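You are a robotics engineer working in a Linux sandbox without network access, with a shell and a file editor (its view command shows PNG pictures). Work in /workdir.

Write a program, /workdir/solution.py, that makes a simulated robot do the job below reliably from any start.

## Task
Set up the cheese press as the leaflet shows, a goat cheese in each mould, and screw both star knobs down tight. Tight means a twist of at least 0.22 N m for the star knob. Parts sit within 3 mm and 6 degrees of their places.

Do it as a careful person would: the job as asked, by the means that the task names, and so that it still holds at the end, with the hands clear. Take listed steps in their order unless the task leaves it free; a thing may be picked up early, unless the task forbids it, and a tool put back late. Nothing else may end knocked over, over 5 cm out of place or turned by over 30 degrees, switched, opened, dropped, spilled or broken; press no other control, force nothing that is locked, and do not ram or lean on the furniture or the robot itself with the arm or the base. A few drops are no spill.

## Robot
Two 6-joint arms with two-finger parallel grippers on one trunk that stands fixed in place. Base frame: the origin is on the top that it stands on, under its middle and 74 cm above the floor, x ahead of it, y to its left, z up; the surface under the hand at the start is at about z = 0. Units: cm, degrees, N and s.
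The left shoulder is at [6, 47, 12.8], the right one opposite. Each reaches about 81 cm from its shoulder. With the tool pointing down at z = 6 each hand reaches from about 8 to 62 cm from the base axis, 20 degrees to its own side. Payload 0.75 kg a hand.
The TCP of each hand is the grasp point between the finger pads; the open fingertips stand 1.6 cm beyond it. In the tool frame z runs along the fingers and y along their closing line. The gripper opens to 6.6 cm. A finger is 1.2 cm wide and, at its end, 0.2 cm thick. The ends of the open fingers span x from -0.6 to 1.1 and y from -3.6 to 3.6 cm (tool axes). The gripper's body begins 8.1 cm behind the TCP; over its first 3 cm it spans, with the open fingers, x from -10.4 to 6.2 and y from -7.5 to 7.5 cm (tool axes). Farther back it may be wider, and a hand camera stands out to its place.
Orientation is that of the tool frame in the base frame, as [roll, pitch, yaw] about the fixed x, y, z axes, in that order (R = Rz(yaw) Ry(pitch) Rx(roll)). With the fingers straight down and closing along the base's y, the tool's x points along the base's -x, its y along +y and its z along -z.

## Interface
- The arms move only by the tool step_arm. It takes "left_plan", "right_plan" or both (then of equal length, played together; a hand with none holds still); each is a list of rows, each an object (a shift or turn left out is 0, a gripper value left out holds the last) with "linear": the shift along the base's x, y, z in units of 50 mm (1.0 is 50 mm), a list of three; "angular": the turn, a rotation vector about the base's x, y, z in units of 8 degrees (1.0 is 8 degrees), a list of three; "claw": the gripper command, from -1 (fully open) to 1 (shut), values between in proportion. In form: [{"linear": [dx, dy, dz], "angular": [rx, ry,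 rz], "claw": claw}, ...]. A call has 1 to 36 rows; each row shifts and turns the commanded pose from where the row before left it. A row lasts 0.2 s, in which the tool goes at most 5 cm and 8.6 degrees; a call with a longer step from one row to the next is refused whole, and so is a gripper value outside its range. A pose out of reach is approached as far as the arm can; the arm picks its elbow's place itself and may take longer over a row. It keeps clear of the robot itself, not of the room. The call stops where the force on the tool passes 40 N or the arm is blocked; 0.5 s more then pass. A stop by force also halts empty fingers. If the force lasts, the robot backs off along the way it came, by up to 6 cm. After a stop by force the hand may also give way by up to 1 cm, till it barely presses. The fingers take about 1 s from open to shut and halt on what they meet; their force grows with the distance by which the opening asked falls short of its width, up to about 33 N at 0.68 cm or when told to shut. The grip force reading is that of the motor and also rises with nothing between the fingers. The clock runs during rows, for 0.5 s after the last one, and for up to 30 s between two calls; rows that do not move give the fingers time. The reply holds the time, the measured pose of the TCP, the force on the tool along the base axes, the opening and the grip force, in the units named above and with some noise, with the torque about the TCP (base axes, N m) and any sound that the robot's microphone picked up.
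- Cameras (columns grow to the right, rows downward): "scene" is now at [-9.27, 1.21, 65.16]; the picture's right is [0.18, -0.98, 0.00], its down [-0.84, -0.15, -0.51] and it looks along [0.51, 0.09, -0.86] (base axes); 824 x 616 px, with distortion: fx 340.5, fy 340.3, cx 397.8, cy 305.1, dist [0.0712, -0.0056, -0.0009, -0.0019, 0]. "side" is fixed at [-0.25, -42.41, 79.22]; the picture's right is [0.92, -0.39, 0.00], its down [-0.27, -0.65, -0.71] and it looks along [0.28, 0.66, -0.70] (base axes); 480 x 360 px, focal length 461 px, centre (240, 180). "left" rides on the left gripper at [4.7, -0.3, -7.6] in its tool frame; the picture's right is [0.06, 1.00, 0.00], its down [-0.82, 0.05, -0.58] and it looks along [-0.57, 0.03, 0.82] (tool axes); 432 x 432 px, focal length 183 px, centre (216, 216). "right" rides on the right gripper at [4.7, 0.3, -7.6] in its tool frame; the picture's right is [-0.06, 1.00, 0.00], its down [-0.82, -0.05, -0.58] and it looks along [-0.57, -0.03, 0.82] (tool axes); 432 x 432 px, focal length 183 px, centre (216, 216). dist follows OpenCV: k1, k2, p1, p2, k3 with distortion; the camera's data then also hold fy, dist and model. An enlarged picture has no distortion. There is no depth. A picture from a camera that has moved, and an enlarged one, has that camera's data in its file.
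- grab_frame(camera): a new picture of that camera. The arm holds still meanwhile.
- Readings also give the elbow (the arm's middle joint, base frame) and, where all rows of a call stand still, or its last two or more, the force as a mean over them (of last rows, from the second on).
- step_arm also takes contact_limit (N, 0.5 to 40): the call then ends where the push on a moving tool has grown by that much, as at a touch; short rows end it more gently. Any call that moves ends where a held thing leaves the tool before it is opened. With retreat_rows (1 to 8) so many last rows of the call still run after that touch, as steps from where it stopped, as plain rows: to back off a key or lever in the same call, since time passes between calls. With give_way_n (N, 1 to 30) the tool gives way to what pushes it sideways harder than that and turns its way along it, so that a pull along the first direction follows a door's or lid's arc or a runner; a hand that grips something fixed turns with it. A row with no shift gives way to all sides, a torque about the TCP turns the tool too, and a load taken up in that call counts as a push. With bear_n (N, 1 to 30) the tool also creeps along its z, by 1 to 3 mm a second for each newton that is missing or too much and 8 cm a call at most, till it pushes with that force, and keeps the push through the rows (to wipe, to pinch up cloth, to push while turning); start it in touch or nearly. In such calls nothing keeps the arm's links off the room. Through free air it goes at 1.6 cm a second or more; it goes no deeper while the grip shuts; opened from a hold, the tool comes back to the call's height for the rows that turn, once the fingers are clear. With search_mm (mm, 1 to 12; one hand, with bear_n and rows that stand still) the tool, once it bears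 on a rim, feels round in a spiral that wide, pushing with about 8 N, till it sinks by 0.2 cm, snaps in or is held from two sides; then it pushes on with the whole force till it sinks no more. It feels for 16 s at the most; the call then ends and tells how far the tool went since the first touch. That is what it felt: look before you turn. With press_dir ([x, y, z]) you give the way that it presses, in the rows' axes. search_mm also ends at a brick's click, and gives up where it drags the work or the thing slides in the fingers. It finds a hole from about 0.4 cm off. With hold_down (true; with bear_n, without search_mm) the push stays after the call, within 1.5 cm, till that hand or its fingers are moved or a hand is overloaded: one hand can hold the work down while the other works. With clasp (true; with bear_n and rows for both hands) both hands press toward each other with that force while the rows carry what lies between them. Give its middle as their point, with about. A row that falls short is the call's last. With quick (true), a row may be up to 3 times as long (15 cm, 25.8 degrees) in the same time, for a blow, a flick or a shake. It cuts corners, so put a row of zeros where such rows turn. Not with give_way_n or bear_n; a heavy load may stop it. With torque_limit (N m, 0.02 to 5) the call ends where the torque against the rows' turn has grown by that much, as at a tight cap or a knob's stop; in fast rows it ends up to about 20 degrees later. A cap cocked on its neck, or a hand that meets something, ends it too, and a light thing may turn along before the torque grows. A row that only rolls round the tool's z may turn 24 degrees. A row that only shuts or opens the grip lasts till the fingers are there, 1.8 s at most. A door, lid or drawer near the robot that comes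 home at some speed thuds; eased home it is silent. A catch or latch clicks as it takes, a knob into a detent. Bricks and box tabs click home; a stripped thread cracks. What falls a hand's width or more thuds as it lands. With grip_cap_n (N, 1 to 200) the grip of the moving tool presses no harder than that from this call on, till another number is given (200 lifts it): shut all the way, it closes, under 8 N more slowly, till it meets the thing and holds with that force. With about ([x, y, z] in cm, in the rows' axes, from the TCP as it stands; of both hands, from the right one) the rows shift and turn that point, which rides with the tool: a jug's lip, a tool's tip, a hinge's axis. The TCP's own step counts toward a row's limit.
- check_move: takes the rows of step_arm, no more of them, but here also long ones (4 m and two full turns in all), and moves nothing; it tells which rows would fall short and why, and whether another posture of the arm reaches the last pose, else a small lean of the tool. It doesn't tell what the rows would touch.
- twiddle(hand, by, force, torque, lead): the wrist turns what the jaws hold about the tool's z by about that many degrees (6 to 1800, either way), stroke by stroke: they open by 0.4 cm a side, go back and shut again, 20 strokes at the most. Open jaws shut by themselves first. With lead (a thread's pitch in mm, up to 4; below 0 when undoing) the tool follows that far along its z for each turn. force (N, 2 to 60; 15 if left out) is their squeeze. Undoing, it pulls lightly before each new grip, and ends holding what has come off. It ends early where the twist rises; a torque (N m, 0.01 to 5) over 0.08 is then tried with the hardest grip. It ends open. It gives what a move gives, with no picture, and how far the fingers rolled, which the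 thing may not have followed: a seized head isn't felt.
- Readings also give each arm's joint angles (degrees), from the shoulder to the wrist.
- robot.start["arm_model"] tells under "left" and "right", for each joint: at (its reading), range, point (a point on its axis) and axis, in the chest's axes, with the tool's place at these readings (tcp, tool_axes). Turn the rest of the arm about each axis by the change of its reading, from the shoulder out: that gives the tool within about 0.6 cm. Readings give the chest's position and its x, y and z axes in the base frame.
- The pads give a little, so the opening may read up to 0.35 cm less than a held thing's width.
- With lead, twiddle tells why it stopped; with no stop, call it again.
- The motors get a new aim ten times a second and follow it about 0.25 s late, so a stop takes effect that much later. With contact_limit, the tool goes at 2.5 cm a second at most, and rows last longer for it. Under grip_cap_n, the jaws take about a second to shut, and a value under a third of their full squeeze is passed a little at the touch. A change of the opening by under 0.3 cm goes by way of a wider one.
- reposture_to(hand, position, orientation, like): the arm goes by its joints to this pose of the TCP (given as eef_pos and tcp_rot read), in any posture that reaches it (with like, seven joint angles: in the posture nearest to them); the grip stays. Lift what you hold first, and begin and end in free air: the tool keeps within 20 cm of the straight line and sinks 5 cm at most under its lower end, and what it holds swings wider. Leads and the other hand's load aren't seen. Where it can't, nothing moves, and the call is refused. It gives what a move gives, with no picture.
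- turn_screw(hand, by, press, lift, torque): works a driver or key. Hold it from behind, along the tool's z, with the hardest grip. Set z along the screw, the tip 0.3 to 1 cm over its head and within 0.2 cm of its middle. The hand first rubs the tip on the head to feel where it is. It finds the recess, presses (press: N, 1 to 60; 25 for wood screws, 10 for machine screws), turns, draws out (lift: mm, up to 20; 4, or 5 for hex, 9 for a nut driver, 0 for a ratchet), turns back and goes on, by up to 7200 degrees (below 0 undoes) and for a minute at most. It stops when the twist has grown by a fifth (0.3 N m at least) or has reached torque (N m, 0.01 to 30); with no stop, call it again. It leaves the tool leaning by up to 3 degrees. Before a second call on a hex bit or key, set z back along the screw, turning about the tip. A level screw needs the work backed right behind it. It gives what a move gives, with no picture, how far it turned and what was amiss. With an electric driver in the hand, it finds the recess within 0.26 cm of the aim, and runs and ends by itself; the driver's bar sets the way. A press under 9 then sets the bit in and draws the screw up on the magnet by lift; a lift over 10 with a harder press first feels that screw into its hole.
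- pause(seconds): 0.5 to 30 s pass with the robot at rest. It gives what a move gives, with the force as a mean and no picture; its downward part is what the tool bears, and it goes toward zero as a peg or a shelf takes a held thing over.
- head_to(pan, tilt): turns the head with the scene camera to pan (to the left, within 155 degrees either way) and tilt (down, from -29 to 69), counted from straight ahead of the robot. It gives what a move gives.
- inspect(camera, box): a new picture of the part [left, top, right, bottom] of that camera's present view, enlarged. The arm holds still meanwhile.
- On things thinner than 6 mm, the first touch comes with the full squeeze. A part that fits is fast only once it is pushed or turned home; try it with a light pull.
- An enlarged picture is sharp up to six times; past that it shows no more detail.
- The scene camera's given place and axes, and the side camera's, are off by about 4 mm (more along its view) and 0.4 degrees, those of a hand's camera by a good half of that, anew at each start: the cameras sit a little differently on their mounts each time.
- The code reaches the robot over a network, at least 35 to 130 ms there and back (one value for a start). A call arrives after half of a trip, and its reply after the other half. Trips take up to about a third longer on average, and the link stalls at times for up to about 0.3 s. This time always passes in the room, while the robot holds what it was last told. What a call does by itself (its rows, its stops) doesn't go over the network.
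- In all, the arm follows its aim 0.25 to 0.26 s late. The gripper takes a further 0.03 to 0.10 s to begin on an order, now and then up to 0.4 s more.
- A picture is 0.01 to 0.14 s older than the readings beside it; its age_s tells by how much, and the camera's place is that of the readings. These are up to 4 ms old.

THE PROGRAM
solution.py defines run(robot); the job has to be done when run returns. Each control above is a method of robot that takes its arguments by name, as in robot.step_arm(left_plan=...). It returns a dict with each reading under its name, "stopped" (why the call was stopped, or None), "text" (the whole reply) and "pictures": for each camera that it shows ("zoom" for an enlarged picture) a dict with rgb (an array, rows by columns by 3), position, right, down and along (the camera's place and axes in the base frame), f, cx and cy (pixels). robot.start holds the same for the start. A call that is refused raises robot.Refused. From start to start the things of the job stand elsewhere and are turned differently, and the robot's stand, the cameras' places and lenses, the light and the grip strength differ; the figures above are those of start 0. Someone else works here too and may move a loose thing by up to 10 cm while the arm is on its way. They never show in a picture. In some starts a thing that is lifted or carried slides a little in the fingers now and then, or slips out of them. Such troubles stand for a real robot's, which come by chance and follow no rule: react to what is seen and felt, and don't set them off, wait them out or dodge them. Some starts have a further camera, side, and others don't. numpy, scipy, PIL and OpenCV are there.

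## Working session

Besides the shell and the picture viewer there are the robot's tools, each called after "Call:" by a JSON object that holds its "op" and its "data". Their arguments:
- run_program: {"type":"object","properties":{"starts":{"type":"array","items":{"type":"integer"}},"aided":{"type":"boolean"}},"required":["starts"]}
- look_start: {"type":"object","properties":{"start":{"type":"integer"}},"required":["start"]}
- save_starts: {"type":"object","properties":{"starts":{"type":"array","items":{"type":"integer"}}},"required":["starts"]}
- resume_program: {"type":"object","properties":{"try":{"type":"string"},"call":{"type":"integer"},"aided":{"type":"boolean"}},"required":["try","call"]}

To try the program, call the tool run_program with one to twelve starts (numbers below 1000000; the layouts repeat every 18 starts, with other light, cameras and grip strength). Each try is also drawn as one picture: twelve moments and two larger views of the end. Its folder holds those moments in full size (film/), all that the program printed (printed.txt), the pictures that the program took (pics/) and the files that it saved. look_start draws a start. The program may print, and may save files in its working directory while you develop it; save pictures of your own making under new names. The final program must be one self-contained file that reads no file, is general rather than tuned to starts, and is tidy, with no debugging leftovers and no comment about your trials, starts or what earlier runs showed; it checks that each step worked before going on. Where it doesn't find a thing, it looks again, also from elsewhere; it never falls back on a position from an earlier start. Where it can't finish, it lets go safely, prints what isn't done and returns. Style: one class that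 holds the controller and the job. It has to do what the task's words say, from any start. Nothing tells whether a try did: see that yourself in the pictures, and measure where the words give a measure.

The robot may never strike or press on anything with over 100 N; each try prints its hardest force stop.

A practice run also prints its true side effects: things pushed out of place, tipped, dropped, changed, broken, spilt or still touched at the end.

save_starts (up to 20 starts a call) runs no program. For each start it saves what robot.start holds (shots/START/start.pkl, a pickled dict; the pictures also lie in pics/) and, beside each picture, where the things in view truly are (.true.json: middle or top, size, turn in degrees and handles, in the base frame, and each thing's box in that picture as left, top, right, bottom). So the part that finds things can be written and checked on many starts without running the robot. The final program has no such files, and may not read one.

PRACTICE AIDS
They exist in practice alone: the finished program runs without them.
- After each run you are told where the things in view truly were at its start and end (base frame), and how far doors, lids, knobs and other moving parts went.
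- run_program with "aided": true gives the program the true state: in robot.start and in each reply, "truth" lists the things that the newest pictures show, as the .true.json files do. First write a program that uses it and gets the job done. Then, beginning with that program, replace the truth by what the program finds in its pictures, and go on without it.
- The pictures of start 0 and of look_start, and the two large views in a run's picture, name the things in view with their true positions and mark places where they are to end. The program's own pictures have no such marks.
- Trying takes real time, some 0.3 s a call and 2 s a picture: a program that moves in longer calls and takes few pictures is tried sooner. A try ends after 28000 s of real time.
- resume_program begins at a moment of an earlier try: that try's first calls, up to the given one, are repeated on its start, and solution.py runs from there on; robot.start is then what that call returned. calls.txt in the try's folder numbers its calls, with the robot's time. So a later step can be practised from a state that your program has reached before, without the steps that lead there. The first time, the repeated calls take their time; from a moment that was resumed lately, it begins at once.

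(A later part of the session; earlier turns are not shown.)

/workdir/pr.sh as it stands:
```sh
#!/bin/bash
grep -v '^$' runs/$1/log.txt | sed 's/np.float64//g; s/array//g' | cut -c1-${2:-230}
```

Call:
{"op": "run_program", "data": {"starts": [18,19,21,22,23,24,25,26,27,28,29,32]}}

```text
start 18: the program ran to its end; ended at 2182 s after 1706 calls; force stops 0; side effects: none; picture: runs/018_start18/film.png
truly, at the start (base frame, cm): press base middle [19.7, 5.5, 9.4], turned -80.0 degrees; drain plate middle [34.2, -1.7, 1.5], turned -90.0 degrees; cheese mould middle [10.8, 29.2, 2.8], turned -74.0 degrees; goat cheese middle [22.7, 36.7, 3.1], turned -92.0 degrees; follower middle [20.2, 46.2, 2.0], turned -99.0 degrees; cheese mould middle [28.9, 26.7, 2.8], turned -84.0 degrees; goat cheese middle [30.7, 36.4, 3.1], turned -92.0 degrees; follower middle [27.7, 45.9, 2.0], turned -78.0 degrees; cheese mould middle [36.3, 24.9, 2.8], turned -91.0 degrees; goat cheese middle [38.7, 36.2, 3.1], turned -92.0 degrees; follower middle [38.7, 47.2, 2.0], turned -85.0 degrees; press bar middle [46.3, 4.5, 0.8], turned -92.0 degrees; spring collar middle [38.2, -16.7, 0.4], turned -108.0 degrees; spring collar middle [40.7, 4.0, 0.4], turned -96.0 degrees; spring middle [37.2, 16.7, 1.8], turned -79.0 degrees; spring collar middle [40.9, -1.1, 0.4], turned -99.0 degrees
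truly, at the end (base frame, cm): press base middle [18.8, 5.1, 9.4], turned -84.0 degrees; drain plate middle [18.9, 5.2, 3.8], turned -84.0 degrees; cheese mould middle [19.5, -1.3, 5.5], turned -37.0 degrees; goat cheese middle [19.4, -1.3, 5.0], turned -145.0 degrees; follower middle [18.2, 11.7, 8.9], turned -168.0 degrees; cheese mould middle [18.8, 5.2, 5.5], turned -94.0 degrees; goat cheese middle [18.2, 11.6, 5.0], turned -114.0 degrees; follower middle [18.8, 5.1, 8.9], turned -144.0 degrees; cheese mould middle [18.2, 11.7, 5.5], turned -118.0 degrees; goat cheese middle [18.9, 5.3, 5.0], turned -150.0 degrees; follower middle [19.6, -1.4, 8.9], turned -166.0 degrees; press bar middle [18.8, 5.2, 11.7], turned -83.0 degrees; spring collar middle [20.4, -8.2, 12.9], turned -66.0 degrees; spring collar middle [17.3, 18.6, 17.3], turned -121.0 degrees; spring middle [17.2, 18.7, 15.1], turned -91.0 degrees; spring collar middle [20.4, -8.2, 17.3], turned -60.0 degrees

start 19: the program ran to its end; ended at 1982 s after 1604 calls; force stops 0; side effects: none; picture: runs/018_start19/film.png
truly, at the start (base frame, cm): press base middle [20.8, 1.6, 9.4], turned -95.0 degrees; drain plate middle [33.8, -5.2, 1.5], turned -86.0 degrees; cheese mould middle [17.3, 22.6, 2.8], turned -89.0 degrees; goat cheese middle [19.8, 36.2, 3.1], turned -90.0 degrees; follower middle [21.7, 49.6, 2.0], turned -101.0 degrees; cheese mould middle [25.3, 26.8, 2.8], turned -93.0 degrees; goat cheese middle [27.8, 36.2, 3.1], turned -90.0 degrees; follower middle [29.1, 45.3, 2.0], turned -72.0 degrees; cheese mould middle [32.9, 26.3, 2.8], turned -111.0 degrees; goat cheese middle [35.8, 36.1, 3.1], turned -90.0 degrees; follower middle [41.0, 45.9,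 2.0], turned -103.0 degrees; press bar middle [46.3, 4.1, 0.8], turned -92.0 degrees; spring collar middle [40.5, -10.2, 0.4], turned -92.0 degrees; spring collar middle [40.9, 3.0, 0.4], turned -84.0 degrees; spring middle [35.2, 17.3, 1.8], turned -68.0 degrees; spring collar middle [40.7, -2.9, 0.4], turned -85.0 degrees
truly, at the end (base frame, cm): press base middle [21.2, 1.4, 9.4], turned -97.0 degrees; drain plate middle [21.2, 1.4, 3.9], turned -97.0 degrees; cheese mould middle [20.3, -5.1, 5.5], turned -90.0 degrees; goat cheese middle [20.2, -5.1, 5.0], turned -140.0 degrees; follower middle [20.2, -5.1, 8.9], turned 116.0 degrees; cheese mould middle [21.2, 1.4, 5.5], turned -101.0 degrees; goat cheese middle [22.1, 8.0, 5.0], turned -123.0 degrees; follower middle [21.2, 1.4, 8.9], turned 174.0 degrees; cheese mould middle [22.1, 8.0, 5.5], turned -148.0 degrees; goat cheese middle [21.2, 1.5, 5.0], turned -174.0 degrees; follower middle [22.1, 8.0, 8.9], turned -171.0 degrees; press bar middle [21.1, 1.3, 11.7], turned -97.0 degrees; spring collar middle [19.4, -11.9, 12.9], turned -30.0 degrees; spring collar middle [22.9, 14.8, 17.2], turned -135.0 degrees; spring middle [19.4, -11.9, 15.1], turned -77.0 degrees; spring collar middle [19.4, -12.0, 17.3], turned -62.0 degrees

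start 21: the program ran to its end; ended at 1993 s after 1564 calls; force stops 0; side effects: none; picture: runs/018_start21/film.png
truly, at the start (base frame, cm): press base middle [17.5, 4.7, 9.4], turned -108.0 degrees; drain plate middle [33.5, 0.4, 1.5], turned -87.0 degrees; cheese mould middle [18.3, 26.1, 2.8], turned -88.0 degrees; goat cheese middle [20.5, 36.0, 3.1], turned -90.0 degrees; follower middle [19.9, 45.3, 2.0], turned -52.0 degrees; cheese mould middle [26.3, 27.0, 2.8], turned -85.0 degrees; goat cheese middle [28.5, 36.0, 3.1], turned -90.0 degrees; follower middle [30.0, 47.2, 2.0], turned -87.0 degrees; cheese mould middle [36.3, 26.1, 2.8], turned -96.0 degrees; goat cheese middle [36.5, 36.0, 3.1], turned -90.0 degrees; follower middle [39.5, 49.0, 2.0], turned -112.0 degrees; press bar middle [46.8, 1.9, 0.8], turned -90.0 degrees; spring collar middle [37.3, -15.2, 0.4], turned -95.0 degrees; spring collar middle [41.4, 3.4, 0.4], turned -99.0 degrees; spring middle [40.3, 15.5, 1.8], turned -86.0 degrees; spring collar middle [41.1, -2.6, 0.4], turned -104.0 degrees
truly, at the end (base frame, cm): press base middle [17.1, 4.5, 9.4], turned -105.0 degrees; drain plate middle [17.1, 4.5, 3.9], turned -105.0 degrees; cheese mould middle [18.9, 10.9, 5.5], turned -127.0 degrees; goat cheese middle [19.0, 11.0, 5.0], turned -132.0 degrees; follower middle [18.9, 11.0, 8.9], turned -111.0 degrees; cheese mould middle [17.1, 4.5, 5.5], turned -129.0 degrees; goat cheese middle [17.2, 4.4, 5.0], turned -135.0 degrees; follower middle [15.4, -1.9, 8.9], turned -163.0 degrees; cheese mould middle [15.4, -1.8, 5.6], turned -128.0 degrees; goat cheese middle [15.5, -1.7, 5.0], turned -161.0 degrees; follower middle [17.1, 4.6, 8.9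], turned 174.0 degrees; press bar middle [17.1, 4.5, 11.7], turned -104.0 degrees; spring collar middle [13.8, -8.5, 12.9], turned -65.0 degrees; spring collar middle [20.5, 17.6, 17.3], turned -128.0 degrees; spring middle [13.8, -8.4, 15.1], turned -38.0 degrees; spring collar middle [13.8, -8.6, 17.3], turned -101.0 degrees

start 22: the program ran to its end; ended at 1111 s after 1049 calls; force stops 0; side effects: cp knob0 on the floor; picture: runs/018_start22/film.png
truly, at the start (base frame, cm): press base middle [17.6, 2.6, 9.4], turned -87.0 degrees; drain plate middle [30.7, -5.6, 1.5], turned -88.0 degrees; cheese mould middle [17.7, 23.4, 2.8], turned -83.0 degrees; goat cheese middle [18.0, 35.8, 3.1], turned -91.0 degrees; follower middle [20.8, 48.4, 2.0], turned -82.0 degrees; cheese mould middle [28.9, 26.3, 2.8], turned -83.0 degrees; goat cheese middle [26.0, 35.7, 3.1], turned -91.0 degrees; follower middle [28.6, 44.8, 2.0], turned -118.0 degrees; cheese mould middle [36.5, 26.6, 2.8], turned -90.0 degrees; goat cheese middle [34.0, 35.5, 3.1], turned -91.0 degrees; follower middle [40.2, 45.2, 2.0], turned -82.0 degrees; press bar middle [46.7, 4.1, 0.8], turned -89.0 degrees; spring collar middle [38.7, -12.9, 0.4], turned -113.0 degrees; spring collar middle [39.4, 1.4, 0.4], turned -110.0 degrees; spring middle [37.2, 17.8, 1.8], turned -102.0 degrees; spring collar middle [41.2, -6.3, 0.4], turned -98.0 degrees
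truly, at the end (base frame, cm): press base middle [17.6, 2.6, 9.4], turned -87.0 degrees; drain plate middle [17.7, 2.7, 3.9], turned -87.0 degrees; cheese mould middle [18.0, -3.8, 5.6], turned -111.0 degrees; goat cheese middle [17.7, 2.9, 5.1], turned -120.0 degrees; follower middle [18.0, -3.8, 9.0], turned 161.0 degrees; cheese mould middle [17.8, 2.8, 5.6], turned -97.0 degrees; goat cheese middle [17.4, 9.4, 5.1], turned -108.0 degrees; follower middle [17.8, 2.9, 9.0], turned 169.0 degrees; cheese mould middle [17.4, 9.3, 5.6], turned -119.0 degrees; goat cheese middle [18.0, -3.8, 5.1], turned -150.0 degrees; follower middle [17.4, 9.4, 9.0], turned -139.0 degrees; press bar middle [17.6, 2.7, 11.8], turned -87.0 degrees; spring collar middle [18.2, -10.8, 13.0], turned -80.0 degrees; spring collar middle [17.0, 16.2, 17.4], turned -125.0 degrees; spring middle [16.9, 16.3, 15.2], turned -130.0 degrees; spring collar middle [18.3, -10.9, 17.4], turned -55.0 degrees

start 23: the program ran to its end; ended at 1361 s after 1242 calls; force stops 0; side effects: none; picture: runs/018_start23/film.png
truly, at the start (base frame, cm): press base middle [19.4, 1.6, 9.4], turned -83.0 degrees; drain plate middle [33.5, -1.3, 1.5], turned -88.0 degrees; cheese mould middle [17.0, 25.5, 2.8], turned -123.0 degrees; goat cheese middle [20.5, 36.0, 3.1], turned -90.0 degrees; follower middle [22.0, 46.2, 2.0], turned -89.0 degrees; cheese mould middle [28.4, 27.0, 2.8], turned -77.0 degrees; goat cheese middle [28.5, 36.0, 3.1], turned -90.0 degrees; follower middle [29.7, 45.6, 2.0], turned -88.0 degrees; cheese mould middle [35.8, 22.5, 2.8], turned -88.0 degrees; goat cheese middle [36.5, 36.0, 3.1], turned -90.0 degrees; follower middle [46.9, 42.8, 2.0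], turned -88.0 degrees; press bar middle [46.0, -2.2, 0.8], turned -89.0 degrees; spring collar middle [34.1, -20.5, 0.4], turned -120.0 degrees; spring collar middle [40.8, 3.3, 0.4], turned -90.0 degrees; spring middle [39.5, 12.7, 1.8], turned -98.0 degrees; spring collar middle [40.6, -3.5, 0.4], turned -94.0 degrees
truly, at the end (base frame, cm): press base middle [18.5, 1.6, 9.4], turned -84.0 degrees; drain plate middle [18.4, 1.5, 3.8], turned -84.0 degrees; cheese mould middle [17.8, 8.2, 5.5], turned -91.0 degrees; goat cheese middle [17.7, 8.2, 5.0], turned -101.0 degrees; follower middle [18.5, 1.7, 8.9], turned -157.0 degrees; cheese mould middle [19.1, -5.0, 5.5], turned -71.0 degrees; goat cheese middle [19.2, -5.0, 5.0], turned -124.0 degrees; follower middle [19.1, -4.9, 8.9], turned -172.0 degrees; cheese mould middle [18.5, 1.6, 5.5], turned -99.0 degrees; goat cheese middle [18.5, 1.6, 5.0], turned -147.0 degrees; follower middle [17.8, 8.2, 8.9], turned -143.0 degrees; press bar middle [18.4, 1.7, 11.7], turned -84.0 degrees; spring collar middle [19.8, -11.9, 12.9], turned -62.0 degrees; spring collar middle [17.2, 15.1, 17.3], turned -145.0 degrees; spring middle [17.3, 15.1, 15.1], turned -137.0 degrees; spring collar middle [19.8, -11.9, 17.3], turned -151.0 degrees

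start 24: the program ran to its end; ended at 1299 s after 1040 calls; force stops 0; side effects: none; picture: runs/018_start24/film.png
truly, at the start (base frame, cm): press base middle [17.4, 5.9, 9.4], turned -89.0 degrees; drain plate middle [32.9, 2.2, 1.5], turned -100.0 degrees; cheese mould middle [18.2, 26.3, 2.8], turned -87.0 degrees; goat cheese middle [20.6, 35.1, 3.1], turned -88.0 degrees; follower middle [19.4, 44.6, 2.0], turned -109.0 degrees; cheese mould middle [29.2, 26.1, 2.8], turned -84.0 degrees; goat cheese middle [28.6, 35.4, 3.1], turned -88.0 degrees; follower middle [28.5, 45.4, 2.0], turned -113.0 degrees; cheese mould middle [36.5, 26.6, 2.8], turned -90.0 degrees; goat cheese middle [36.6, 35.6, 3.1], turned -88.0 degrees; follower middle [47.6, 41.1, 2.0], turned -103.0 degrees; press bar middle [46.1, -0.6, 0.8], turned -90.0 degrees; spring collar middle [34.5, -20.8, 0.4], turned -65.0 degrees; spring collar middle [40.9, 2.5, 0.4], turned -90.0 degrees; spring middle [40.5, 15.4, 1.8], turned -94.0 degrees; spring collar middle [40.8, -5.4, 0.4], turned -88.0 degrees
truly, at the end (base frame, cm): press base middle [17.4, 5.9, 9.4], turned -89.0 degrees; drain plate middle [17.4, 5.9, 3.9], turned -89.0 degrees; cheese mould middle [17.2, 12.6, 5.6], turned -87.0 degrees; goat cheese middle [17.1, 12.6, 5.1], turned -100.0 degrees; follower middle [17.2, 12.6, 9.0], turned -168.0 degrees; cheese mould middle [17.6, -0.6, 5.6], turned -98.0 degrees; goat cheese middle [17.5, -0.5, 5.1], turned -116.0 degrees; follower middle [17.6, -0.5, 9.0], turned 144.0 degrees; cheese mould middle [17.4, 6.0, 5.6], turned -120.0 degrees; goat cheese middle [17.4, 6.1, 5.1], turned -148.0 degrees; follower middle [17.5, 6.0, 9.0], turned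 -177.0 degrees; press bar middle [17.4, 6.0, 11.8], turned -89.0 degrees; spring collar middle [17.6, -7.6, 13.0], turned -36.0 degrees; spring collar middle [17.2, 19.5, 17.4], turned -119.0 degrees; spring middle [17.6, -7.7, 15.2], turned -90.0 degrees; spring collar middle [17.7, -7.5, 17.4], turned -33.0 degrees

start 25: the program ran to its end; ended at 310 s after 151 calls; force stops 0; side effects: none; picture: runs/018_start25/film.png
truly, at the start (base frame, cm): press base middle [18.1, 4.7, 9.4], turned -103.0 degrees; drain plate middle [33.2, 1.6, 1.5], turned -95.0 degrees; cheese mould middle [14.7, 26.8, 2.8], turned -104.0 degrees; goat cheese middle [24.2, 35.5, 3.1], turned -87.0 degrees; follower middle [14.8, 35.8, 2.0], turned -77.0 degrees; cheese mould middle [29.1, 26.3, 2.8], turned -93.0 degrees; goat cheese middle [32.2, 35.9, 3.1], turned -87.0 degrees; follower middle [20.5, 47.0, 2.0], turned -90.0 degrees; cheese mould middle [39.8, 26.3, 2.8], turned -98.0 degrees; goat cheese middle [40.2, 36.4, 3.1], turned -87.0 degrees; follower middle [36.3, 46.6, 2.0], turned -76.0 degrees; press bar middle [47.0, 4.5, 0.8], turned -90.0 degrees; spring collar middle [39.3, -15.7, 0.4], turned -73.0 degrees; spring collar middle [40.5, 3.2, 0.4], turned -86.0 degrees; spring middle [36.8, 17.4, 1.8], turned -119.0 degrees; spring collar middle [41.5, -6.1, 0.4], turned -78.0 degrees
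truly, at the end (base frame, cm): press base middle [18.1, 4.7, 9.4], turned -103.0 degrees; drain plate middle [28.2, 43.4, 2.0], turned 1.0 degrees; cheese mould middle [14.7, 26.8, 2.8], turned -104.0 degrees; goat cheese middle [24.2, 35.5, 3.1], turned -87.0 degrees; follower middle [14.8, 35.8, 2.0], turned -77.0 degrees; cheese mould middle [29.1, 26.3, 2.8], turned -93.0 degrees; goat cheese middle [32.2, 35.9, 3.1], turned -87.0 degrees; follower middle [20.9, 47.5, 2.0], turned -91.0 degrees; cheese mould middle [39.8, 26.3, 2.8], turned -98.0 degrees; goat cheese middle [40.2, 36.3, 3.1], turned -87.0 degrees; follower middle [46.5, 46.0, 2.0], turned -21.0 degrees; press bar middle [47.0, 4.5, 0.8], turned -90.0 degrees; spring collar middle [39.3, -15.7, 0.4], turned -73.0 degrees; spring collar middle [40.5, 3.2, 0.4], turned -86.0 degrees; spring middle [36.8, 17.4, 1.8], turned -119.0 degrees; spring collar middle [41.5, -6.1, 0.4], turned -78.0 degrees

start 26: the program ran to its end; ended at 2256 s after 1762 calls; force stops 0; side effects: none; picture: runs/018_start26/film.png
truly, at the start (base frame, cm): press base middle [16.9, 3.4, 9.4], turned -74.0 degrees; drain plate middle [33.0, 0.2, 1.5], turned -94.0 degrees; cheese mould middle [16.7, 26.0, 2.8], turned -65.0 degrees; goat cheese middle [19.0, 36.3, 3.1], turned -89.0 degrees; follower middle [20.3, 46.6, 2.0], turned -64.0 degrees; cheese mould middle [25.5, 26.5, 2.8], turned -69.0 degrees; goat cheese middle [27.0, 36.5, 3.1], turned -89.0 degrees; follower middle [28.7, 45.3, 2.0], turned -94.0 degrees; cheese mould middle [34.4, 26.5, 2.8], turned -97.0 degrees; goat cheese middle [35.0, 36.7, 3.1], turned -89.0 degrees; follower middle [37.0, 49.8, 2.0], turned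 -118.0 degrees; press bar middle [46.5, -0.2, 0.8], turned -91.0 degrees; spring collar middle [29.6, -21.0, 0.4], turned -103.0 degrees; spring collar middle [40.2, 3.6, 0.4], turned -81.0 degrees; spring middle [39.6, 15.4, 1.8], turned -123.0 degrees; spring collar middle [40.7, -1.5, 0.4], turned -90.0 degrees
truly, at the end (base frame, cm): press base middle [16.9, 3.4, 9.4], turned -76.0 degrees; drain plate middle [16.9, 3.4, 3.8], turned -76.0 degrees; cheese mould middle [17.0, 3.5, 5.5], turned -113.0 degrees; goat cheese middle [15.3, 10.1, 5.0], turned -163.0 degrees; follower middle [15.4, 10.0, 8.9], turned -172.0 degrees; cheese mould middle [18.6, -2.9, 5.5], turned -144.0 degrees; goat cheese middle [18.5, -2.7, 5.0], turned -136.0 degrees; follower middle [17.0, 3.6, 8.9], turned -171.0 degrees; cheese mould middle [15.4, 9.9, 5.5], turned -175.0 degrees; goat cheese middle [17.0, 3.7, 5.0], turned -155.0 degrees; follower middle [18.6, -2.9, 8.9], turned 165.0 degrees; press bar middle [16.8, 3.5, 11.7], turned -76.0 degrees; spring collar middle [20.2, -9.7, 12.9], turned -45.0 degrees; spring collar middle [13.7, 16.6, 17.3], turned -80.0 degrees; spring middle [20.0, -9.8, 15.1], turned -143.0 degrees; spring collar middle [20.1, -9.7, 17.3], turned -97.0 degrees

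start 27: the program ran to its end; ended at 1265 s after 1192 calls; force stops 0; side effects: none; picture: runs/018_start27/film.png
truly, at the start (base frame, cm): press base middle [20.5, 5.4, 9.4], turned -95.0 degrees; drain plate middle [33.2, -2.2, 1.5], turned -92.0 degrees; cheese mould middle [8.6, 15.8, 2.8], turned -107.0 degrees; goat cheese middle [19.1, 36.0, 3.1], turned -89.0 degrees; follower middle [19.7, 49.9, 2.0], turned -103.0 degrees; cheese mould middle [26.9, 26.1, 2.8], turned -93.0 degrees; goat cheese middle [27.1, 36.2, 3.1], turned -89.0 degrees; follower middle [28.7, 47.9, 2.0], turned -86.0 degrees; cheese mould middle [35.8, 25.7, 2.8], turned -80.0 degrees; goat cheese middle [35.1, 36.4, 3.1], turned -89.0 degrees; follower middle [46.1, 41.9, 2.0], turned -109.0 degrees; press bar middle [47.0, 0.0, 0.8], turned -93.0 degrees; spring collar middle [37.5, -16.8, 0.4], turned -60.0 degrees; spring collar middle [40.7, 3.8, 0.4], turned -94.0 degrees; spring middle [38.4, 14.2, 1.8], turned -90.0 degrees; spring collar middle [40.1, -1.5, 0.4], turned -84.0 degrees
truly, at the end (base frame, cm): press base middle [20.5, 5.4, 9.4], turned -95.0 degrees; drain plate middle [20.6, 5.5, 3.9], turned -95.0 degrees; cheese mould middle [20.5, 5.6, 5.6], turned -83.0 degrees; goat cheese middle [20.1, -0.9, 5.1], turned -127.0 degrees; follower middle [20.1, -1.1, 9.0], turned 148.0 degrees; cheese mould middle [20.1, -1.0, 5.6], turned -115.0 degrees; goat cheese middle [21.0, 12.3, 5.1], turned -123.0 degrees; follower middle [21.1, 12.1, 9.0], turned -152.0 degrees; cheese mould middle [21.1, 12.2, 5.6], turned -114.0 degrees; goat cheese middle [20.5, 5.8, 5.1], turned -143.0 degrees; follower middle [20.5, 5.6, 9.0], turned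 171.0 degrees; press bar middle [20.5, 5.4, 11.8], turned -95.0 degrees; spring collar middle [19.5, -8.0, 13.0], turned -27.0 degrees; spring collar middle [21.6, 18.9, 17.4], turned -100.0 degrees; spring middle [19.4, -8.0, 15.2], turned -78.0 degrees; spring collar middle [19.5, -8.0, 17.4], turned -55.0 degrees

start 28: the program ran to its end; ended at 1934 s after 1527 calls; force stops 0; side effects: none; picture: runs/018_start28/film.png
truly, at the start (base frame, cm): press base middle [20.0, 4.7, 9.4], turned -98.0 degrees; drain plate middle [34.1, 0.4, 1.5], turned -91.0 degrees; cheese mould middle [16.1, 25.5, 2.8], turned -86.0 degrees; goat cheese middle [21.3, 36.7, 3.1], turned -91.0 degrees; follower middle [10.4, 35.1, 2.0], turned -76.0 degrees; cheese mould middle [26.9, 25.7, 2.8], turned -82.0 degrees; goat cheese middle [29.3, 36.6, 3.1], turned -91.0 degrees; follower middle [28.1, 45.4, 2.0], turned -73.0 degrees; cheese mould middle [35.4, 25.4, 2.8], turned -111.0 degrees; goat cheese middle [37.3, 36.4, 3.1], turned -91.0 degrees; follower middle [37.8, 49.0, 2.0], turned -118.0 degrees; press bar middle [47.5, 3.3, 0.8], turned -90.0 degrees; spring collar middle [34.9, -20.0, 0.4], turned -82.0 degrees; spring collar middle [42.3, 3.6, 0.4], turned -100.0 degrees; spring middle [43.1, 14.6, 1.8], turned -76.0 degrees; spring collar middle [29.7, -16.0, 0.4], turned -122.0 degrees
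truly, at the end (base frame, cm): press base middle [20.3, 4.6, 9.4], turned -98.0 degrees; drain plate middle [20.2, 4.7, 3.9], turned -98.0 degrees; cheese mould middle [20.3, 4.8, 5.5], turned -60.0 degrees; goat cheese middle [19.3, -1.7, 5.0], turned -125.0 degrees; follower middle [21.3, 11.2, 8.9], turned -70.0 degrees; cheese mould middle [21.3, 11.2, 5.5], turned -76.0 degrees; goat cheese middle [21.2, 11.3, 5.0], turned -127.0 degrees; follower middle [19.1, -1.9, 8.9], turned -143.0 degrees; cheese mould middle [19.2, -1.8, 5.5], turned -136.0 degrees; goat cheese middle [20.4, 4.7, 5.0], turned -143.0 degrees; follower middle [20.3, 4.8, 8.9], turned 174.0 degrees; press bar middle [20.2, 4.6, 11.7], turned -98.0 degrees; spring collar middle [18.3, -8.8, 12.9], turned -43.0 degrees; spring collar middle [22.3, 18.0, 12.9], turned -156.0 degrees; spring middle [18.3, -8.8, 15.1], turned -91.0 degrees; spring collar middle [18.3, -8.8, 17.3], turned -87.0 degrees

start 29: the program ran to its end; ended at 339 s after 144 calls; force stops 0; side effects: none; picture: runs/018_start29/film.png
truly, at the start (base frame, cm): press base middle [19.4, 4.1, 9.4], turned -96.0 degrees; drain plate middle [34.5, -4.1, 1.5], turned -91.0 degrees; cheese mould middle [12.8, 25.0, 2.8], turned -87.0 degrees; goat cheese middle [20.0, 36.0, 3.1], turned -92.0 degrees; follower middle [18.6, 47.3, 2.0], turned -121.0 degrees; cheese mould middle [28.8, 25.1, 2.8], turned -83.0 degrees; goat cheese middle [28.0, 35.7, 3.1], turned -92.0 degrees; follower middle [30.1, 47.8, 2.0], turned -91.0 degrees; cheese mould middle [36.8, 24.9, 2.8], turned -106.0 degrees; goat cheese middle [36.0, 35.5, 3.1], turned -92.0 degrees; follower middle [45.4, 39.7, 2.0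], turned -77.0 degrees; press bar middle [47.0, 4.5, 0.8], turned -90.0 degrees; spring collar middle [27.9, -22.7, 0.4], turned -98.0 degrees; spring collar middle [42.0, 2.9, 0.4], turned -93.0 degrees; spring middle [36.2, 15.0, 1.8], turned -99.0 degrees; spring collar middle [42.0, -2.1, 0.4], turned -74.0 degrees
truly, at the end (base frame, cm): press base middle [19.4, 4.1, 9.4], turned -96.0 degrees; drain plate middle [21.5, 3.0, 4.4], turned -94.0 degrees; cheese mould middle [12.8, 25.0, 2.8], turned -87.0 degrees; goat cheese middle [20.0, 36.0, 3.1], turned -92.0 degrees; follower middle [18.6, 47.3, 2.0], turned -121.0 degrees; cheese mould middle [28.8, 25.1, 2.8], turned -83.0 degrees; goat cheese middle [28.0, 35.7, 3.1], turned -92.0 degrees; follower middle [30.1, 47.8, 2.0], turned -91.0 degrees; cheese mould middle [36.8, 24.9, 2.8], turned -106.0 degrees; goat cheese middle [36.0, 35.5, 3.1], turned -92.0 degrees; follower middle [45.4, 39.7, 2.0], turned -77.0 degrees; press bar middle [47.0, 4.5, 0.8], turned -90.0 degrees; spring collar middle [27.9, -22.7, 0.4], turned -98.0 degrees; spring collar middle [42.0, 2.9, 0.4], turned -93.0 degrees; spring middle [36.2, 15.0, 1.8], turned -99.0 degrees; spring collar middle [42.0, -2.1, 0.4], turned -74.0 degrees

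start 32: the program ran to its end; ended at 1400 s after 1235 calls; force stops 0; side effects: none; picture: runs/018_start32/film.png
truly, at the start (base frame, cm): press base middle [21.9, 1.3, 9.4], turned -87.0 degrees; drain plate middle [33.6, -1.4, 1.5], turned -86.0 degrees; cheese mould middle [10.9, 25.5, 2.8], turned -115.0 degrees; goat cheese middle [15.0, 36.4, 3.1], turned -90.0 degrees; follower middle [20.6, 49.2, 2.0], turned -66.0 degrees; cheese mould middle [20.2, 22.4, 2.8], turned -98.0 degrees; goat cheese middle [23.0, 36.3, 3.1], turned -90.0 degrees; follower middle [28.9, 46.9, 2.0], turned -120.0 degrees; cheese mould middle [35.1, 25.5, 2.8], turned -86.0 degrees; goat cheese middle [31.0, 36.3, 3.1], turned -90.0 degrees; follower middle [42.8, 47.6, 2.0], turned -121.0 degrees; press bar middle [46.3, 4.0, 0.8], turned -87.0 degrees; spring collar middle [31.6, -19.2, 0.4], turned -119.0 degrees; spring collar middle [40.7, 1.2, 0.4], turned -87.0 degrees; spring middle [38.9, 14.8, 1.8], turned -86.0 degrees; spring collar middle [40.7, -6.3, 0.4], turned -84.0 degrees
truly, at the end (base frame, cm): press base middle [21.9, 1.2, 9.4], turned -87.0 degrees; drain plate middle [21.9, 1.3, 3.9], turned -87.0 degrees; cheese mould middle [21.8, 1.3, 5.6], turned -123.0 degrees; goat cheese middle [21.5, 7.8, 5.1], turned -150.0 degrees; follower middle [21.4, 8.0, 9.0], turned -138.0 degrees; cheese mould middle [21.5, 7.9, 5.6], turned -111.0 degrees; goat cheese middle [22.3, -5.1, 5.1], turned -133.0 degrees; follower middle [22.3, -5.3, 9.0], turned 179.0 degrees; cheese mould middle [22.3, -5.2, 5.6], turned -96.0 degrees; goat cheese middle [21.8, 1.2, 5.1], turned -116.0 degrees; follower middle [21.8, 1.2, 9.0], turned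 151.0 degrees; press bar middle [21.8, 1.1, 11.8], turned -87.0 degrees; spring collar middle [22.5, -12.2, 13.0], turned -19.0 degrees; spring collar middle [21.3, 14.8, 17.4], turned -111.0 degrees; spring middle [22.5, -12.4, 15.2], turned -31.0 degrees; spring collar middle [22.5, -12.3, 17.4], turned -80.0 degrees
```

```bash
cd /workdir; for s in 18 19 21 22 23 24 25 26 27 28 29 32; do echo "== $s"; grep -E 'MISHAP|Error|File|Not done|END' runs/018_start$s/log.txt | cut -c1-120 | uniq -f2 -c| head -40; done
```

```text
== 18
     16 1094 1133 MISHAP a knob does not come tight
      1 Not done: a knob is not tight.
      1 END 1706 2182.3
== 19
      1  154  154 MISHAP the mould is not where it was
     14 1175 1192 MISHAP a knob does not come tight
      2 Not done: a knob is not tight.
      1 END 1604 1982.4
== 21
      1  918  876 MISHAP the knob is not where it was
     14 1141 1187 MISHAP a knob does not come tight
      2 Not done: a knob is not tight.
      1 END 1564 1992.8
== 22
      1  960  926 MISHAP the fingers did not close on the knob
      6  976  960 MISHAP no knob can be brought to its place
      2 Not done: a knob is not in its place.
      2 Not done: a knob is not tight.
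      1 END 1049 1110.6
== 23
      1  140  145 MISHAP the mould is not where it was
      3 1099 1128 MISHAP a knob does not come tight
      1 END 1242 1361.3
== 24
      1   18   30 MISHAP the plate is not where it was
      1  932  968 MISHAP the fingers did not close on the knob
      6  952 1026 MISHAP no knob can be brought to its place
      2 Not done: a knob is not in its place.
      2 Not done: a knob is not tight.
      1 END 1040 1299.3
== 25
      2   34   44 MISHAP the plate has turned in the fingers
      6   65  124 MISHAP no plate can be brought to its place
      1 Not done: a plate is not in its place.
      3 Not done: a mould is not in its place.
      3 Not done: a cheese is not in its place.
      3 Not done: a follower is not in its place.
      1 Not done: a bar is not in its place.
      2 Not done: a collar is not in its place.
      2 Not done: a spring is not in its place.
      2 Not done: a collar is not in its place.
      2 Not done: a knob is not in its place.
      2 Not done: a knob is not tight.
      1 END 151 310.4
== 26
      1  275  291 MISHAP the cheese is not where it was
      1  760  762 MISHAP the spring has slipped out of the fingers
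     14 1289 1387 MISHAP a knob does not come tight
      2 Not done: a knob is not tight.
      1 END 1762 2256.4
== 27
      3  952  894 MISHAP the fingers did not close on the knob
      3 1152 1155 MISHAP no knob can be brought to its place
      2 Not done: a knob is not in its place.
      2 Not done: a knob is not tight.
      1 END 1192 1265.3
== 28
     14 1091 1134 MISHAP a knob does not come tight
      2 Not done: a knob is not tight.
      1 END 1527 1933.7
== 29
      1   18   28 MISHAP the plate is not where it was
      1   43   65 MISHAP the plate has slipped out of the fingers
      6   58  113 MISHAP no plate can be brought to its place
      1 Not done: a plate is not in its place.
      3 Not done: a mould is not in its place.
      3 Not done: a cheese is not in its place.
      3 Not done: a follower is not in its place.
      1 Not done: a bar is not in its place.
      2 Not done: a collar is not in its place.
      2 Not done: a spring is not in its place.
      2 Not done: a collar is not in its place.
      2 Not done: a knob is not in its place.
      2 Not done: a knob is not tight.
      1 END 144 339.1
== 32
      1   80   88 MISHAP the mould has slipped out of the fingers
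      1 1098 1060 MISHAP the fingers did not close on the knob
      1 1114 1100 MISHAP no knob can be brought to its place
      4 1127 1132 MISHAP the knob is not where it was expected
      1 1180 1262 MISHAP no knob can be brought to its place
      4 1193 1298 MISHAP the knob is not where it was expected
      2 Not done: a knob is not in its place.
      2 Not done: a knob is not tight.
      1 END 1235 1400.4
```

```bash
cd /workdir; for s in 18 19 23; do echo "== $s"; ./pr.sh 018_start$s 200 | awk '/checkpoint knob/{f=1} f' | grep -E 'knob (left|right|on)|roll .* by -?[0-9]+ .*|MISHAP|torque grew' | grep -vE 'roll' | head -42; done
```

```text
== 18
 908  866   knob on the rod, left 0.07
 953  931   knob on the rod, left -0.07
 990  986   knob left turns 2.58 0 0.06
 991  990   knob right turns 2.58 0 0.03
1010 1014   knob left turns 3.42 0 0.02
1011 1017   knob right turns 3.42 0 0.01
1031 1041   knob left turns 4.25 0 0.05
1032 1045   knob right turns 4.25 0 0.03
1052 1070   knob left turns 5.08 0 0.01
1053 1073   knob right turns 5.08 0 0.06
1072 1102   knob left turns 5.91 0 0.38
1073 1109   knob right turns 5.92 0 0.33
     <1093 step_arm: stopped in row 2 (left hand): the torque grew by the amount asked; the commanded pose is now the measured one>
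1093 1131   knob left turns 5.93 1 0.55
     <1094 step_arm: stopped in row 5 (right hand): the torque grew by the amount asked; the commanded pose is now the measured one>
1094 1133   knob right turns 6.03 0 0.24
1094 1133 MISHAP a knob does not come tight
     <1128 step_arm: stopped in row 3 (left hand): the torque grew by the amount asked; the commanded pose is now the measured one>
1128 1194   knob left turns 5.93 2 0.27
     <1129 step_arm: stopped in row 3 (right hand): the torque grew by the amount asked; the commanded pose is now the measured one>
1129 1195   knob right turns 6.05 1 0.26
     <1149 step_arm: stopped in row 6 (right hand): the torque grew by the amount asked; the commanded pose is now the measured one>
1149 1215   knob right turns 6.08 0 0.12
1149 1215 MISHAP a knob does not come tight
     <1180 step_arm: stopped in row 3 (right hand): the torque grew by the amount asked; the commanded pose is now the measured one>
1180 1273   knob right turns 6.09 0 0.2
1180 1273 MISHAP a knob does not come tight
     <1212 step_arm: stopped in row 3 (right hand): the torque grew by the amount asked; the commanded pose is now the measured one>
1212 1335   knob right turns 6.13 0 0.25
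1212 1335 MISHAP a knob does not come tight
     <1245 step_arm: stopped in row 3 (right hand): the torque grew by the amount asked; the commanded pose is now the measured one>
1245 1397   knob right turns 6.16 0 0.21
1245 1397 MISHAP a knob does not come tight
     <1279 step_arm: stopped in row 3 (right hand): the torque grew by the amount asked; the commanded pose is now the measured one>
1279 1457   knob right turns 6.20 1 0.28
     <1299 step_arm: stopped in row 4 (right hand): the torque grew by the amount asked; the commanded pose is now the measured one>
1299 1476   knob right turns 6.22 0 0.03
1299 1476 MISHAP a knob does not come tight
     <1332 step_arm: stopped in row 3 (right hand): the torque grew by the amount asked; the commanded pose is now the measured one>
1332 1536   knob right turns 6.23 1 0.26
     <1352 step_arm: stopped in row 7 (right hand): the torque grew by the amount asked; the commanded pose is now the measured one>
1352 1556   knob right turns 6.26 0 0.13
== 19
 988  931   knob on the rod, left -0.08
1034  995   knob on the rod, left 0.12
1069 1048   knob left turns 2.58 0 0.04
1070 1051   knob right turns 2.57 0 0.03
1089 1075   knob left turns 3.42 0 0.06
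1090 1078   knob right turns 3.40 0 0.08
1110 1102   knob left turns 4.25 0 0.02
1111 1105   knob right turns 4.23 0 0.06
1131 1129   knob left turns 5.08 0 0.05
1132 1132   knob right turns 5.07 0 0.08
1153 1159   knob left turns 5.91 0 0.05
1154 1165   knob right turns 5.90 0 0.2
     <1175 step_arm: stopped in row 16 (left hand): the torque grew by the amount asked; the commanded pose is now the measured one>
1175 1192   knob left turns 6.39 0 0.19
1175 1192 MISHAP a knob does not come tight
     <1207 step_arm: stopped in row 3 (left hand): the torque grew by the amount asked; the commanded pose is now the measured one>
1207 1250   knob left turns 6.41 0 0.17
1207 1250 MISHAP a knob does not come tight
     <1237 step_arm: stopped in row 3 (left hand): the torque grew by the amount asked; the commanded pose is now the measured one>
1237 1309   knob left turns 6.45 0 0.17
1237 1309 MISHAP a knob does not come tight
     <1271 step_arm: stopped in row 3 (left hand): the torque grew by the amount asked; the commanded pose is now the measured one>
1271 1368   knob left turns 6.48 0 0.15
1271 1368 MISHAP a knob does not come tight
     <1303 step_arm: stopped in row 3 (left hand): the torque grew by the amount asked; the commanded pose is now the measured one>
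1303 1427   knob left turns 6.52 0 0.16
1303 1427 MISHAP a knob does not come tight
     <1335 step_arm: stopped in row 3 (left hand): the torque grew by the amount asked; the commanded pose is now the measured one>
1335 1486   knob left turns 6.55 0 0.14
1335 1486 MISHAP a knob does not come tight
     <1367 step_arm: stopped in row 3 (left hand): the torque grew by the amount asked; the commanded pose is now the measured one>
1367 1544   knob left turns 6.58 0 0.12
1367 1544 MISHAP a knob does not come tight
     <1398 step_arm: stopped in row 3 (left hand): the torque grew by the amount asked; the commanded pose is now the measured one>
1398 1602   knob left turns 6.61 0 0.18
1398 1602 MISHAP a knob does not come tight
     <1430 step_arm: stopped in row 3 (left hand): the torque grew by the amount asked; the commanded pose is now the measured one>
1430 1662   knob left turns 6.64 0 0.17
1430 1662 MISHAP a knob does not come tight
     <1461 step_arm: stopped in row 3 (left hand): the torque grew by the amount asked; the commanded pose is now the measured one>
1461 1720   knob left turns 6.68 0 0.14
1461 1720 MISHAP a knob does not come tight
== 23
 920  877   knob on the rod, left 0.14
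 963  939   knob on the rod, left 0.09
 999  992   knob left turns 2.58 0 0.05
1000  996   knob right turns 2.58 0 0.08
1017 1017   knob left turns 3.42 0 0.06
1018 1020   knob right turns 3.42 0 0.05
1035 1042   knob left turns 4.25 0 0.03
1036 1045   knob right turns 4.25 0 0.03
1057 1069   knob left turns 5.08 0 0.08
1058 1073   knob right turns 5.08 0 0.09
1077 1099   knob left turns 5.92 0 0.19
     <1078 step_arm: stopped in row 18 (right hand): the torque grew by the amount asked; the commanded pose is now the measured one>
1078 1107   knob right turns 5.62 1 0.31
     <1098 step_arm: stopped in row 3 (left hand): the torque grew by the amount asked; the commanded pose is now the measured one>
1098 1127   knob left turns 5.96 1 0.35
     <1099 step_arm: stopped in row 3 (right hand): the torque grew by the amount asked; the commanded pose is now the measured one>
1099 1128   knob right turns 5.63 0 0.25
1099 1128 MISHAP a knob does not come tight
     <1130 step_arm: stopped in row 3 (left hand): the torque grew by the amount asked; the commanded pose is now the measured one>
1130 1187   knob left turns 5.97 0 0.2
1130 1187 MISHAP a knob does not come tight
     <1162 step_arm: stopped in row 3 (left hand): the torque grew by the amount asked; the commanded pose is now the measured one>
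1162 1246   knob left turns 5.99 1 0.43
     <1163 step_arm: stopped in row 3 (right hand): the torque grew by the amount asked; the commanded pose is now the measured one>
1163 1246   knob right turns 5.65 1 0.4
     <1183 step_arm: stopped in row 3 (left hand): the torque grew by the amount asked; the commanded pose is now the measured one>
1183 1264   knob left turns 5.99 0 0.23
1183 1264 MISHAP a knob does not come tight
     <1213 step_arm: stopped in row 3 (left hand): the torque grew by the amount asked; the commanded pose is now the measured one>
1213 1320   knob left turns 6.01 1 0.41
     <1214 step_arm: stopped in row 3 (right hand): the torque grew by the amount asked; the commanded pose is now the measured one>
1214 1322   knob right turns 5.65 2 0.3
     <1234 step_arm: stopped in row 3 (left hand): the torque grew by the amount asked; the commanded pose is now the measured one>
1234 1339   knob left turns 6.02 2 0.32
```

```bash
cd /workdir; ./pr.sh 018_start19 220 | awk '$1>=1090 && $1<=1225 || /</' | awk '/^1[01][0-9][0-9]/{f=1} f' | head -130
```

```text
1090 1078     roll right by 300 to 163.9 [-0.04  0.04 -0.13] [ 0.  0. -1.] [-0.4, 0.8, 4.4] [-0.25, -0.46, 0.08] 3.56
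1090 1078   knob right turns 3.40 0 0.08
1094 1084     roll left by 297 to 131.3 [-0.26  0.01 -0.25] [-0.01  0.02 -1.  ] [-0.7, -2.0, 0.6] [0.22, -0.01, 0.01] 5.15
1096 1084    look left [-0.01 -0.01  0.   -0.04  0.   -0.03] [0.69] [-0.    0.    0.    0.    0.   -0.47] *kno:0.82 col:0.85 col:0.90 spr:0.73 mou:0.43 boa:0.87 bar:0.31 bas:0.81
1098 1089     roll right by -297 to -131.2 [ 0.05  0.06 -0.29] [ 0.   -0.01 -1.  ] [1.5, 3.0, 0.5] [0.02, -0.03, -0.02] 5.15
1100 1089    look right [ 0.02  0.03  0.01  0.01  0.04 -0.03] [0.8] [0.   0.   0.   0.   0.   0.26] *kno:0.87 mou:1.00 col:0.56 col:0.96 spr:0.86 fol:0.08 mou:1.00 bar:0.74 pla:0.80 bas:0.74
1101 1091 ======== checkpoint tighten
1104 1093     steer 3 miss 0.07
1105 1095   gripped knob 3.56 30.7
1108 1097     steer 3 miss 0.13
1109 1099   gripped knob 3.56 31.3
1110 1102     roll left by -300 to -164.0 [ 0.03 -0.03 -0.04] [ 0.    0.02 -1.  ] [2.0, -2.0, 0.8] [0.37, -0.11, 0.02] 3.56
1110 1102   knob left turns 4.25 0 0.02
1111 1105     roll right by 301 to 164.7 [-0.05  0.02 -0.15] [ 0.01  0.   -1.  ] [1.3, 4.9, 4.3] [-0.16, -0.19, 0.06] 3.56
1111 1105   knob right turns 4.23 0 0.06
1115 1111     roll left by 297 to 131.5 [-0.09  0.04  0.05] [-0.    0.02 -1.  ] [0.7, 0.3, -0.4] [0.17, 0.04, 0.01] 5.15
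1117 1111    look left [-0.18  0.06  0.04  0.04 -0.1  -0.01] [0.65] [ 0.04 -0.01  0.    0.    0.   -0.24] *kno:0.71 col:0.83 col:0.90 spr:0.75 mou:0.56 boa:0.84 bar:0.28 bas:0.73
1119 1116     roll right by -297 to -131.3 [-0.01 -0.05 -0.25] [ 0.01 -0.02 -1.  ] [0.7, 1.5, 0.5] [-0.07, -0.07, 0.01] 5.15
1121 1116    look right [-0.02  0.    0.02 -0.01  0.07  0.33] [0.8] [-0.01 -0.    0.    0.    0.    1.85] *kno:0.91 mou:1.00 col:0.75 col:0.96 spr:0.94 fol:0.50 fol:0.38 mou:1.00 bar:0.71 pla:0.78 bas:0.80
1122 1118 ======== checkpoint tighten
1125 1120     steer 3 miss 0.10
1126 1122   gripped knob 3.56 31.6
1129 1124     steer 3 miss 0.05
1130 1126   gripped knob 3.56 31.3
1131 1129     roll left by -300 to -164.0 [ 0.14 -0.04 -0.07] [ 0.01  0.01 -1.  ] [1.3, -0.5, 0.6] [0.41, -0.17, 0.05] 3.56
1131 1129   knob left turns 5.08 0 0.05
1132 1132     roll right by 302 to 164.2 [-0.04  0.07 -0.12] [-0. -0. -1.] [-0.5, 1.9, 2.1] [0.14, -0.11, 0.08] 3.56
1132 1132   knob right turns 5.07 0 0.08
1136 1138     roll left by 296 to 131.2 [-0.16 -0.14  0.06] [-0.01  0.01 -1.  ] [0.8, -1.4, 0.4] [0.08, -0.08, 0.01] 5.15
1138 1138    look left [-0.16  0.01  0.04  0.04 -0.07 -0.12] [0.64] [ 0.03 -0.01  0.    0.    0.   -0.4 ] *kno:0.65 col:0.85 col:0.88 spr:0.75 mou:0.65 boa:0.90 bar:0.19 bas:0.59
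1140 1143     roll right by -297 to -130.8 [ 0.12  0.08 -0.22] [ 0.   -0.03 -1.  ] [2.8, 6.2, 2.6] [-0.21, 0.08, -0.04] 5.15
1142 1143    look right [-0.04  0.02  0.02 -0.04  0.07  0.22] [0.78] [-0.   -0.    0.    0.    0.    0.06] *kno:0.88 mou:1.00 col:0.62 col:0.90 spr:0.79 fol:0.50 fol:0.15 mou:1.00 bar:0.69 pla:0.66 bas:0.77
1143 1145 ======== checkpoint tighten
1146 1147     steer 3 miss 0.10
1147 1149   gripped knob 3.56 30.5
1151 1152     steer 4 miss 0.07
1152 1153   gripped knob 3.56 31.4
1153 1159     roll left by -301 to -164.3 [ 0.2  -0.01 -0.09] [ 0.01  0.01 -1.  ] [-0.2, 2.3, -0.3] [0.32, -0.36, 0.05] 3.56
1153 1159   knob left turns 5.91 0 0.05
1154 1165     roll right by 301 to 163.1 [-0.03  0.05 -0.12] [-0.01 -0.   -1.  ] [-0.4, 0.5, 0.2] [-0.14, -0.09, 0.2] 3.56
1154 1165   knob right turns 5.90 0 0.2
1158 1171     roll left by 297 to 131.4 [-0.16 -0.18  0.06] [-0.01  0.01 -1.  ] [-0.7, 1.0, -0.5] [-0.13, -0.05, 0.03] 5.15
1160 1171    look left [-0.1   0.05  0.01 -0.02 -0.05 -0.19] [0.56] [ 0.07  0.04  0.    0.    0.   -0.83] *kno:0.70 col:0.90 col:0.92 spr:0.66 mou:0.43 boa:0.92 bar:0.20 bas:0.37
1162 1175     roll right by -297 to -131.4 [0.03 0.02 0.02] [-0. -0. -1.] [-0.6, -2.0, -0.4] [-0.05, 0.1, 0.02] 5.15
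1164 1175    look right [-0.04  0.    0.02  0.07  0.    0.2 ] [0.81] [ 0.01 -0.01  0.    0.    0.    0.24] *kno:0.92 mou:1.00 col:0.74 col:0.90 spr:0.91 fol:0.50 fol:0.08 mou:1.00 bar:0.77 pla:0.75 bas:0.73
1165 1177 ======== checkpoint tighten
1169 1180     steer 4 miss 0.04
1170 1182   gripped knob 3.56 31.0
1173 1184     steer 3 miss 0.10
1174 1186   gripped knob 3.56 31.1
     <1175 step_arm: stopped in row 16 (left hand): the torque grew by the amount asked; the commanded pose is now the measured one>
1175 1192     roll left by -300 to -36.6 [ 0.35  0.21 -0.03] [ 0.  0. -1.] [0.9, 0.6, -0.6] [-0.21, 0.13, -0.19] 3.5
1175 1192   knob left turns 6.39 0 0.19
1175 1192 MISHAP a knob does not come tight
1185 1215    press [ 0.4  -0.28  0.    0.    0.   -2.  ] [-0.01  0.01  0.    0.    0.    0.  ] 0.87 0.82
1185 1215 survey {} bas(21.2,1.6):0.82 boa(27.7,36.6):0.86
1186 1217 ======== checkpoint tighten
1189 1224     roll left by -1 to 132.4 [ 0.   -0.01  0.  ] [ 0.    0.01 -1.  ] [-3.3, 7.1, -4.3] [-0.03, 0.09, 0.0] 5.18
1191 1224    look left [ 0.46 -0.29 -0.01  0.19  0.33  0.02] [0.7] [-0.06  0.    0.    0.    0.   11.84] *kno:0.89 col:0.93 spr:0.83 mou:0.81 boa:0.99 bar:0.56 pla:0.82 bas:0.85
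1193 1227     steer 2 miss 0.11
1197 1241     roll right by -0 to -132.0 [-0.    0.01  0.  ] [-0. -0. -1.] [0.9, 0.8, 1.0] [-0.12, -0.01, 0.01] 5.18
1199 1241    look right [-0.06 -0.2   0.08 -0.15 -0.21 -0.95] [0.74] [-0.03  0.03  0.    0.    0.    0.71] *kno:0.86 mou:1.00 col:0.88 spr:0.66 fol:0.06 mou:1.00 bar:0.53 pla:0.72 bas:0.81
1200 1242     steer 1 miss 0.07
1201 1243 ======== checkpoint tighten
1203 1245     steer 2 miss 0.12
1204 1247   gripped knob 3.53 30.9
1205 1248     steer 1 miss 0.08
1206 1249   gripped knob 3.56 31.2
     <1207 step_arm: stopped in row 3 (left hand): the torque grew by the amount asked; the commanded pose is now the measured one>
1207 1250     roll left by -318 to 143.3 [ 0.01 -0.    0.  ] [ 0. -0. -1.] [-0.1, -0.5, -0.2] [0.14, -0.25, -0.17] 3.47
1207 1250   knob left turns 6.41 0 0.17
1207 1250 MISHAP a knob does not come tight
1217 1274    press [-0.01  0.02  0.    0.    0.    0.04] [-0.01  0.01  0.    0.    0.    0.  ] 0.89 0.86
1217 1274 survey {} bas(21.2,1.7):0.86 boa(27.7,36.6):0.85
1218 1276 ======== checkpoint tighten
1221 1284     roll left by -0 to 132.1 [-0.   -0.01  0.  ] [-0. -0. -1.] [-1.6, 5.1, -0.6] [0.16, 0.17, 0.0] 5.18
1223 1284    look left [ 0.03 -0.02  0.02  0.13  0.1   0.07] [0.73] [ 0.01 -0.01  0.    0.    0.   11.86] *kno:0.89 col:1.00 spr:0.83 mou:0.73 boa:1.00 bar:0.59 pla:0.77 bas:0.87
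1224 1286     steer 1 miss 0.09
     <1237 step_arm: stopped in row 3 (left hand): the torque grew by the amount asked; the commanded pose is now the measured one>
     <1271 step_arm: stopped in row 3 (left hand): the torque grew by the amount asked; the commanded pose is now the measured one>
     <1303 step_arm: stopped in row 3 (left hand): the torque grew by the amount asked; the commanded pose is now the measured one>
     <1335 step_arm: stopped in row 3 (left hand): the torque grew by the amount asked; the commanded pose is now the measured one>
     <1367 step_arm: stopped in row 3 (left hand): the torque grew by the amount asked; the commanded pose is now the measured one>
     <1398 step_arm: stopped in row 3 (left hand): the torque grew by the amount asked; the commanded pose is now the measured one>
     <1430 step_arm: stopped in row 3 (left hand): the torque grew by the amount asked; the commanded pose is now the measured one>
     <1461 step_arm: stopped in row 3 (left hand): the torque grew by the amount asked; the commanded pose is now the measured one>
     <1496 step_arm: stopped in row 3 (left hand): the torque grew by the amount asked; the commanded pose is now the measured one>
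     <1532 step_arm: stopped in row 3 (left hand): the torque grew by the amount asked; the commanded pose is now the measured one>
     <1564 step_arm: stopped in row 3 (left hand): the torque grew by the amount asked; the commanded pose is now the measured one>
     <1596 step_arm: stopped in row 3 (left hand): the torque grew by the amount asked; the commanded pose is now the measured one>
```

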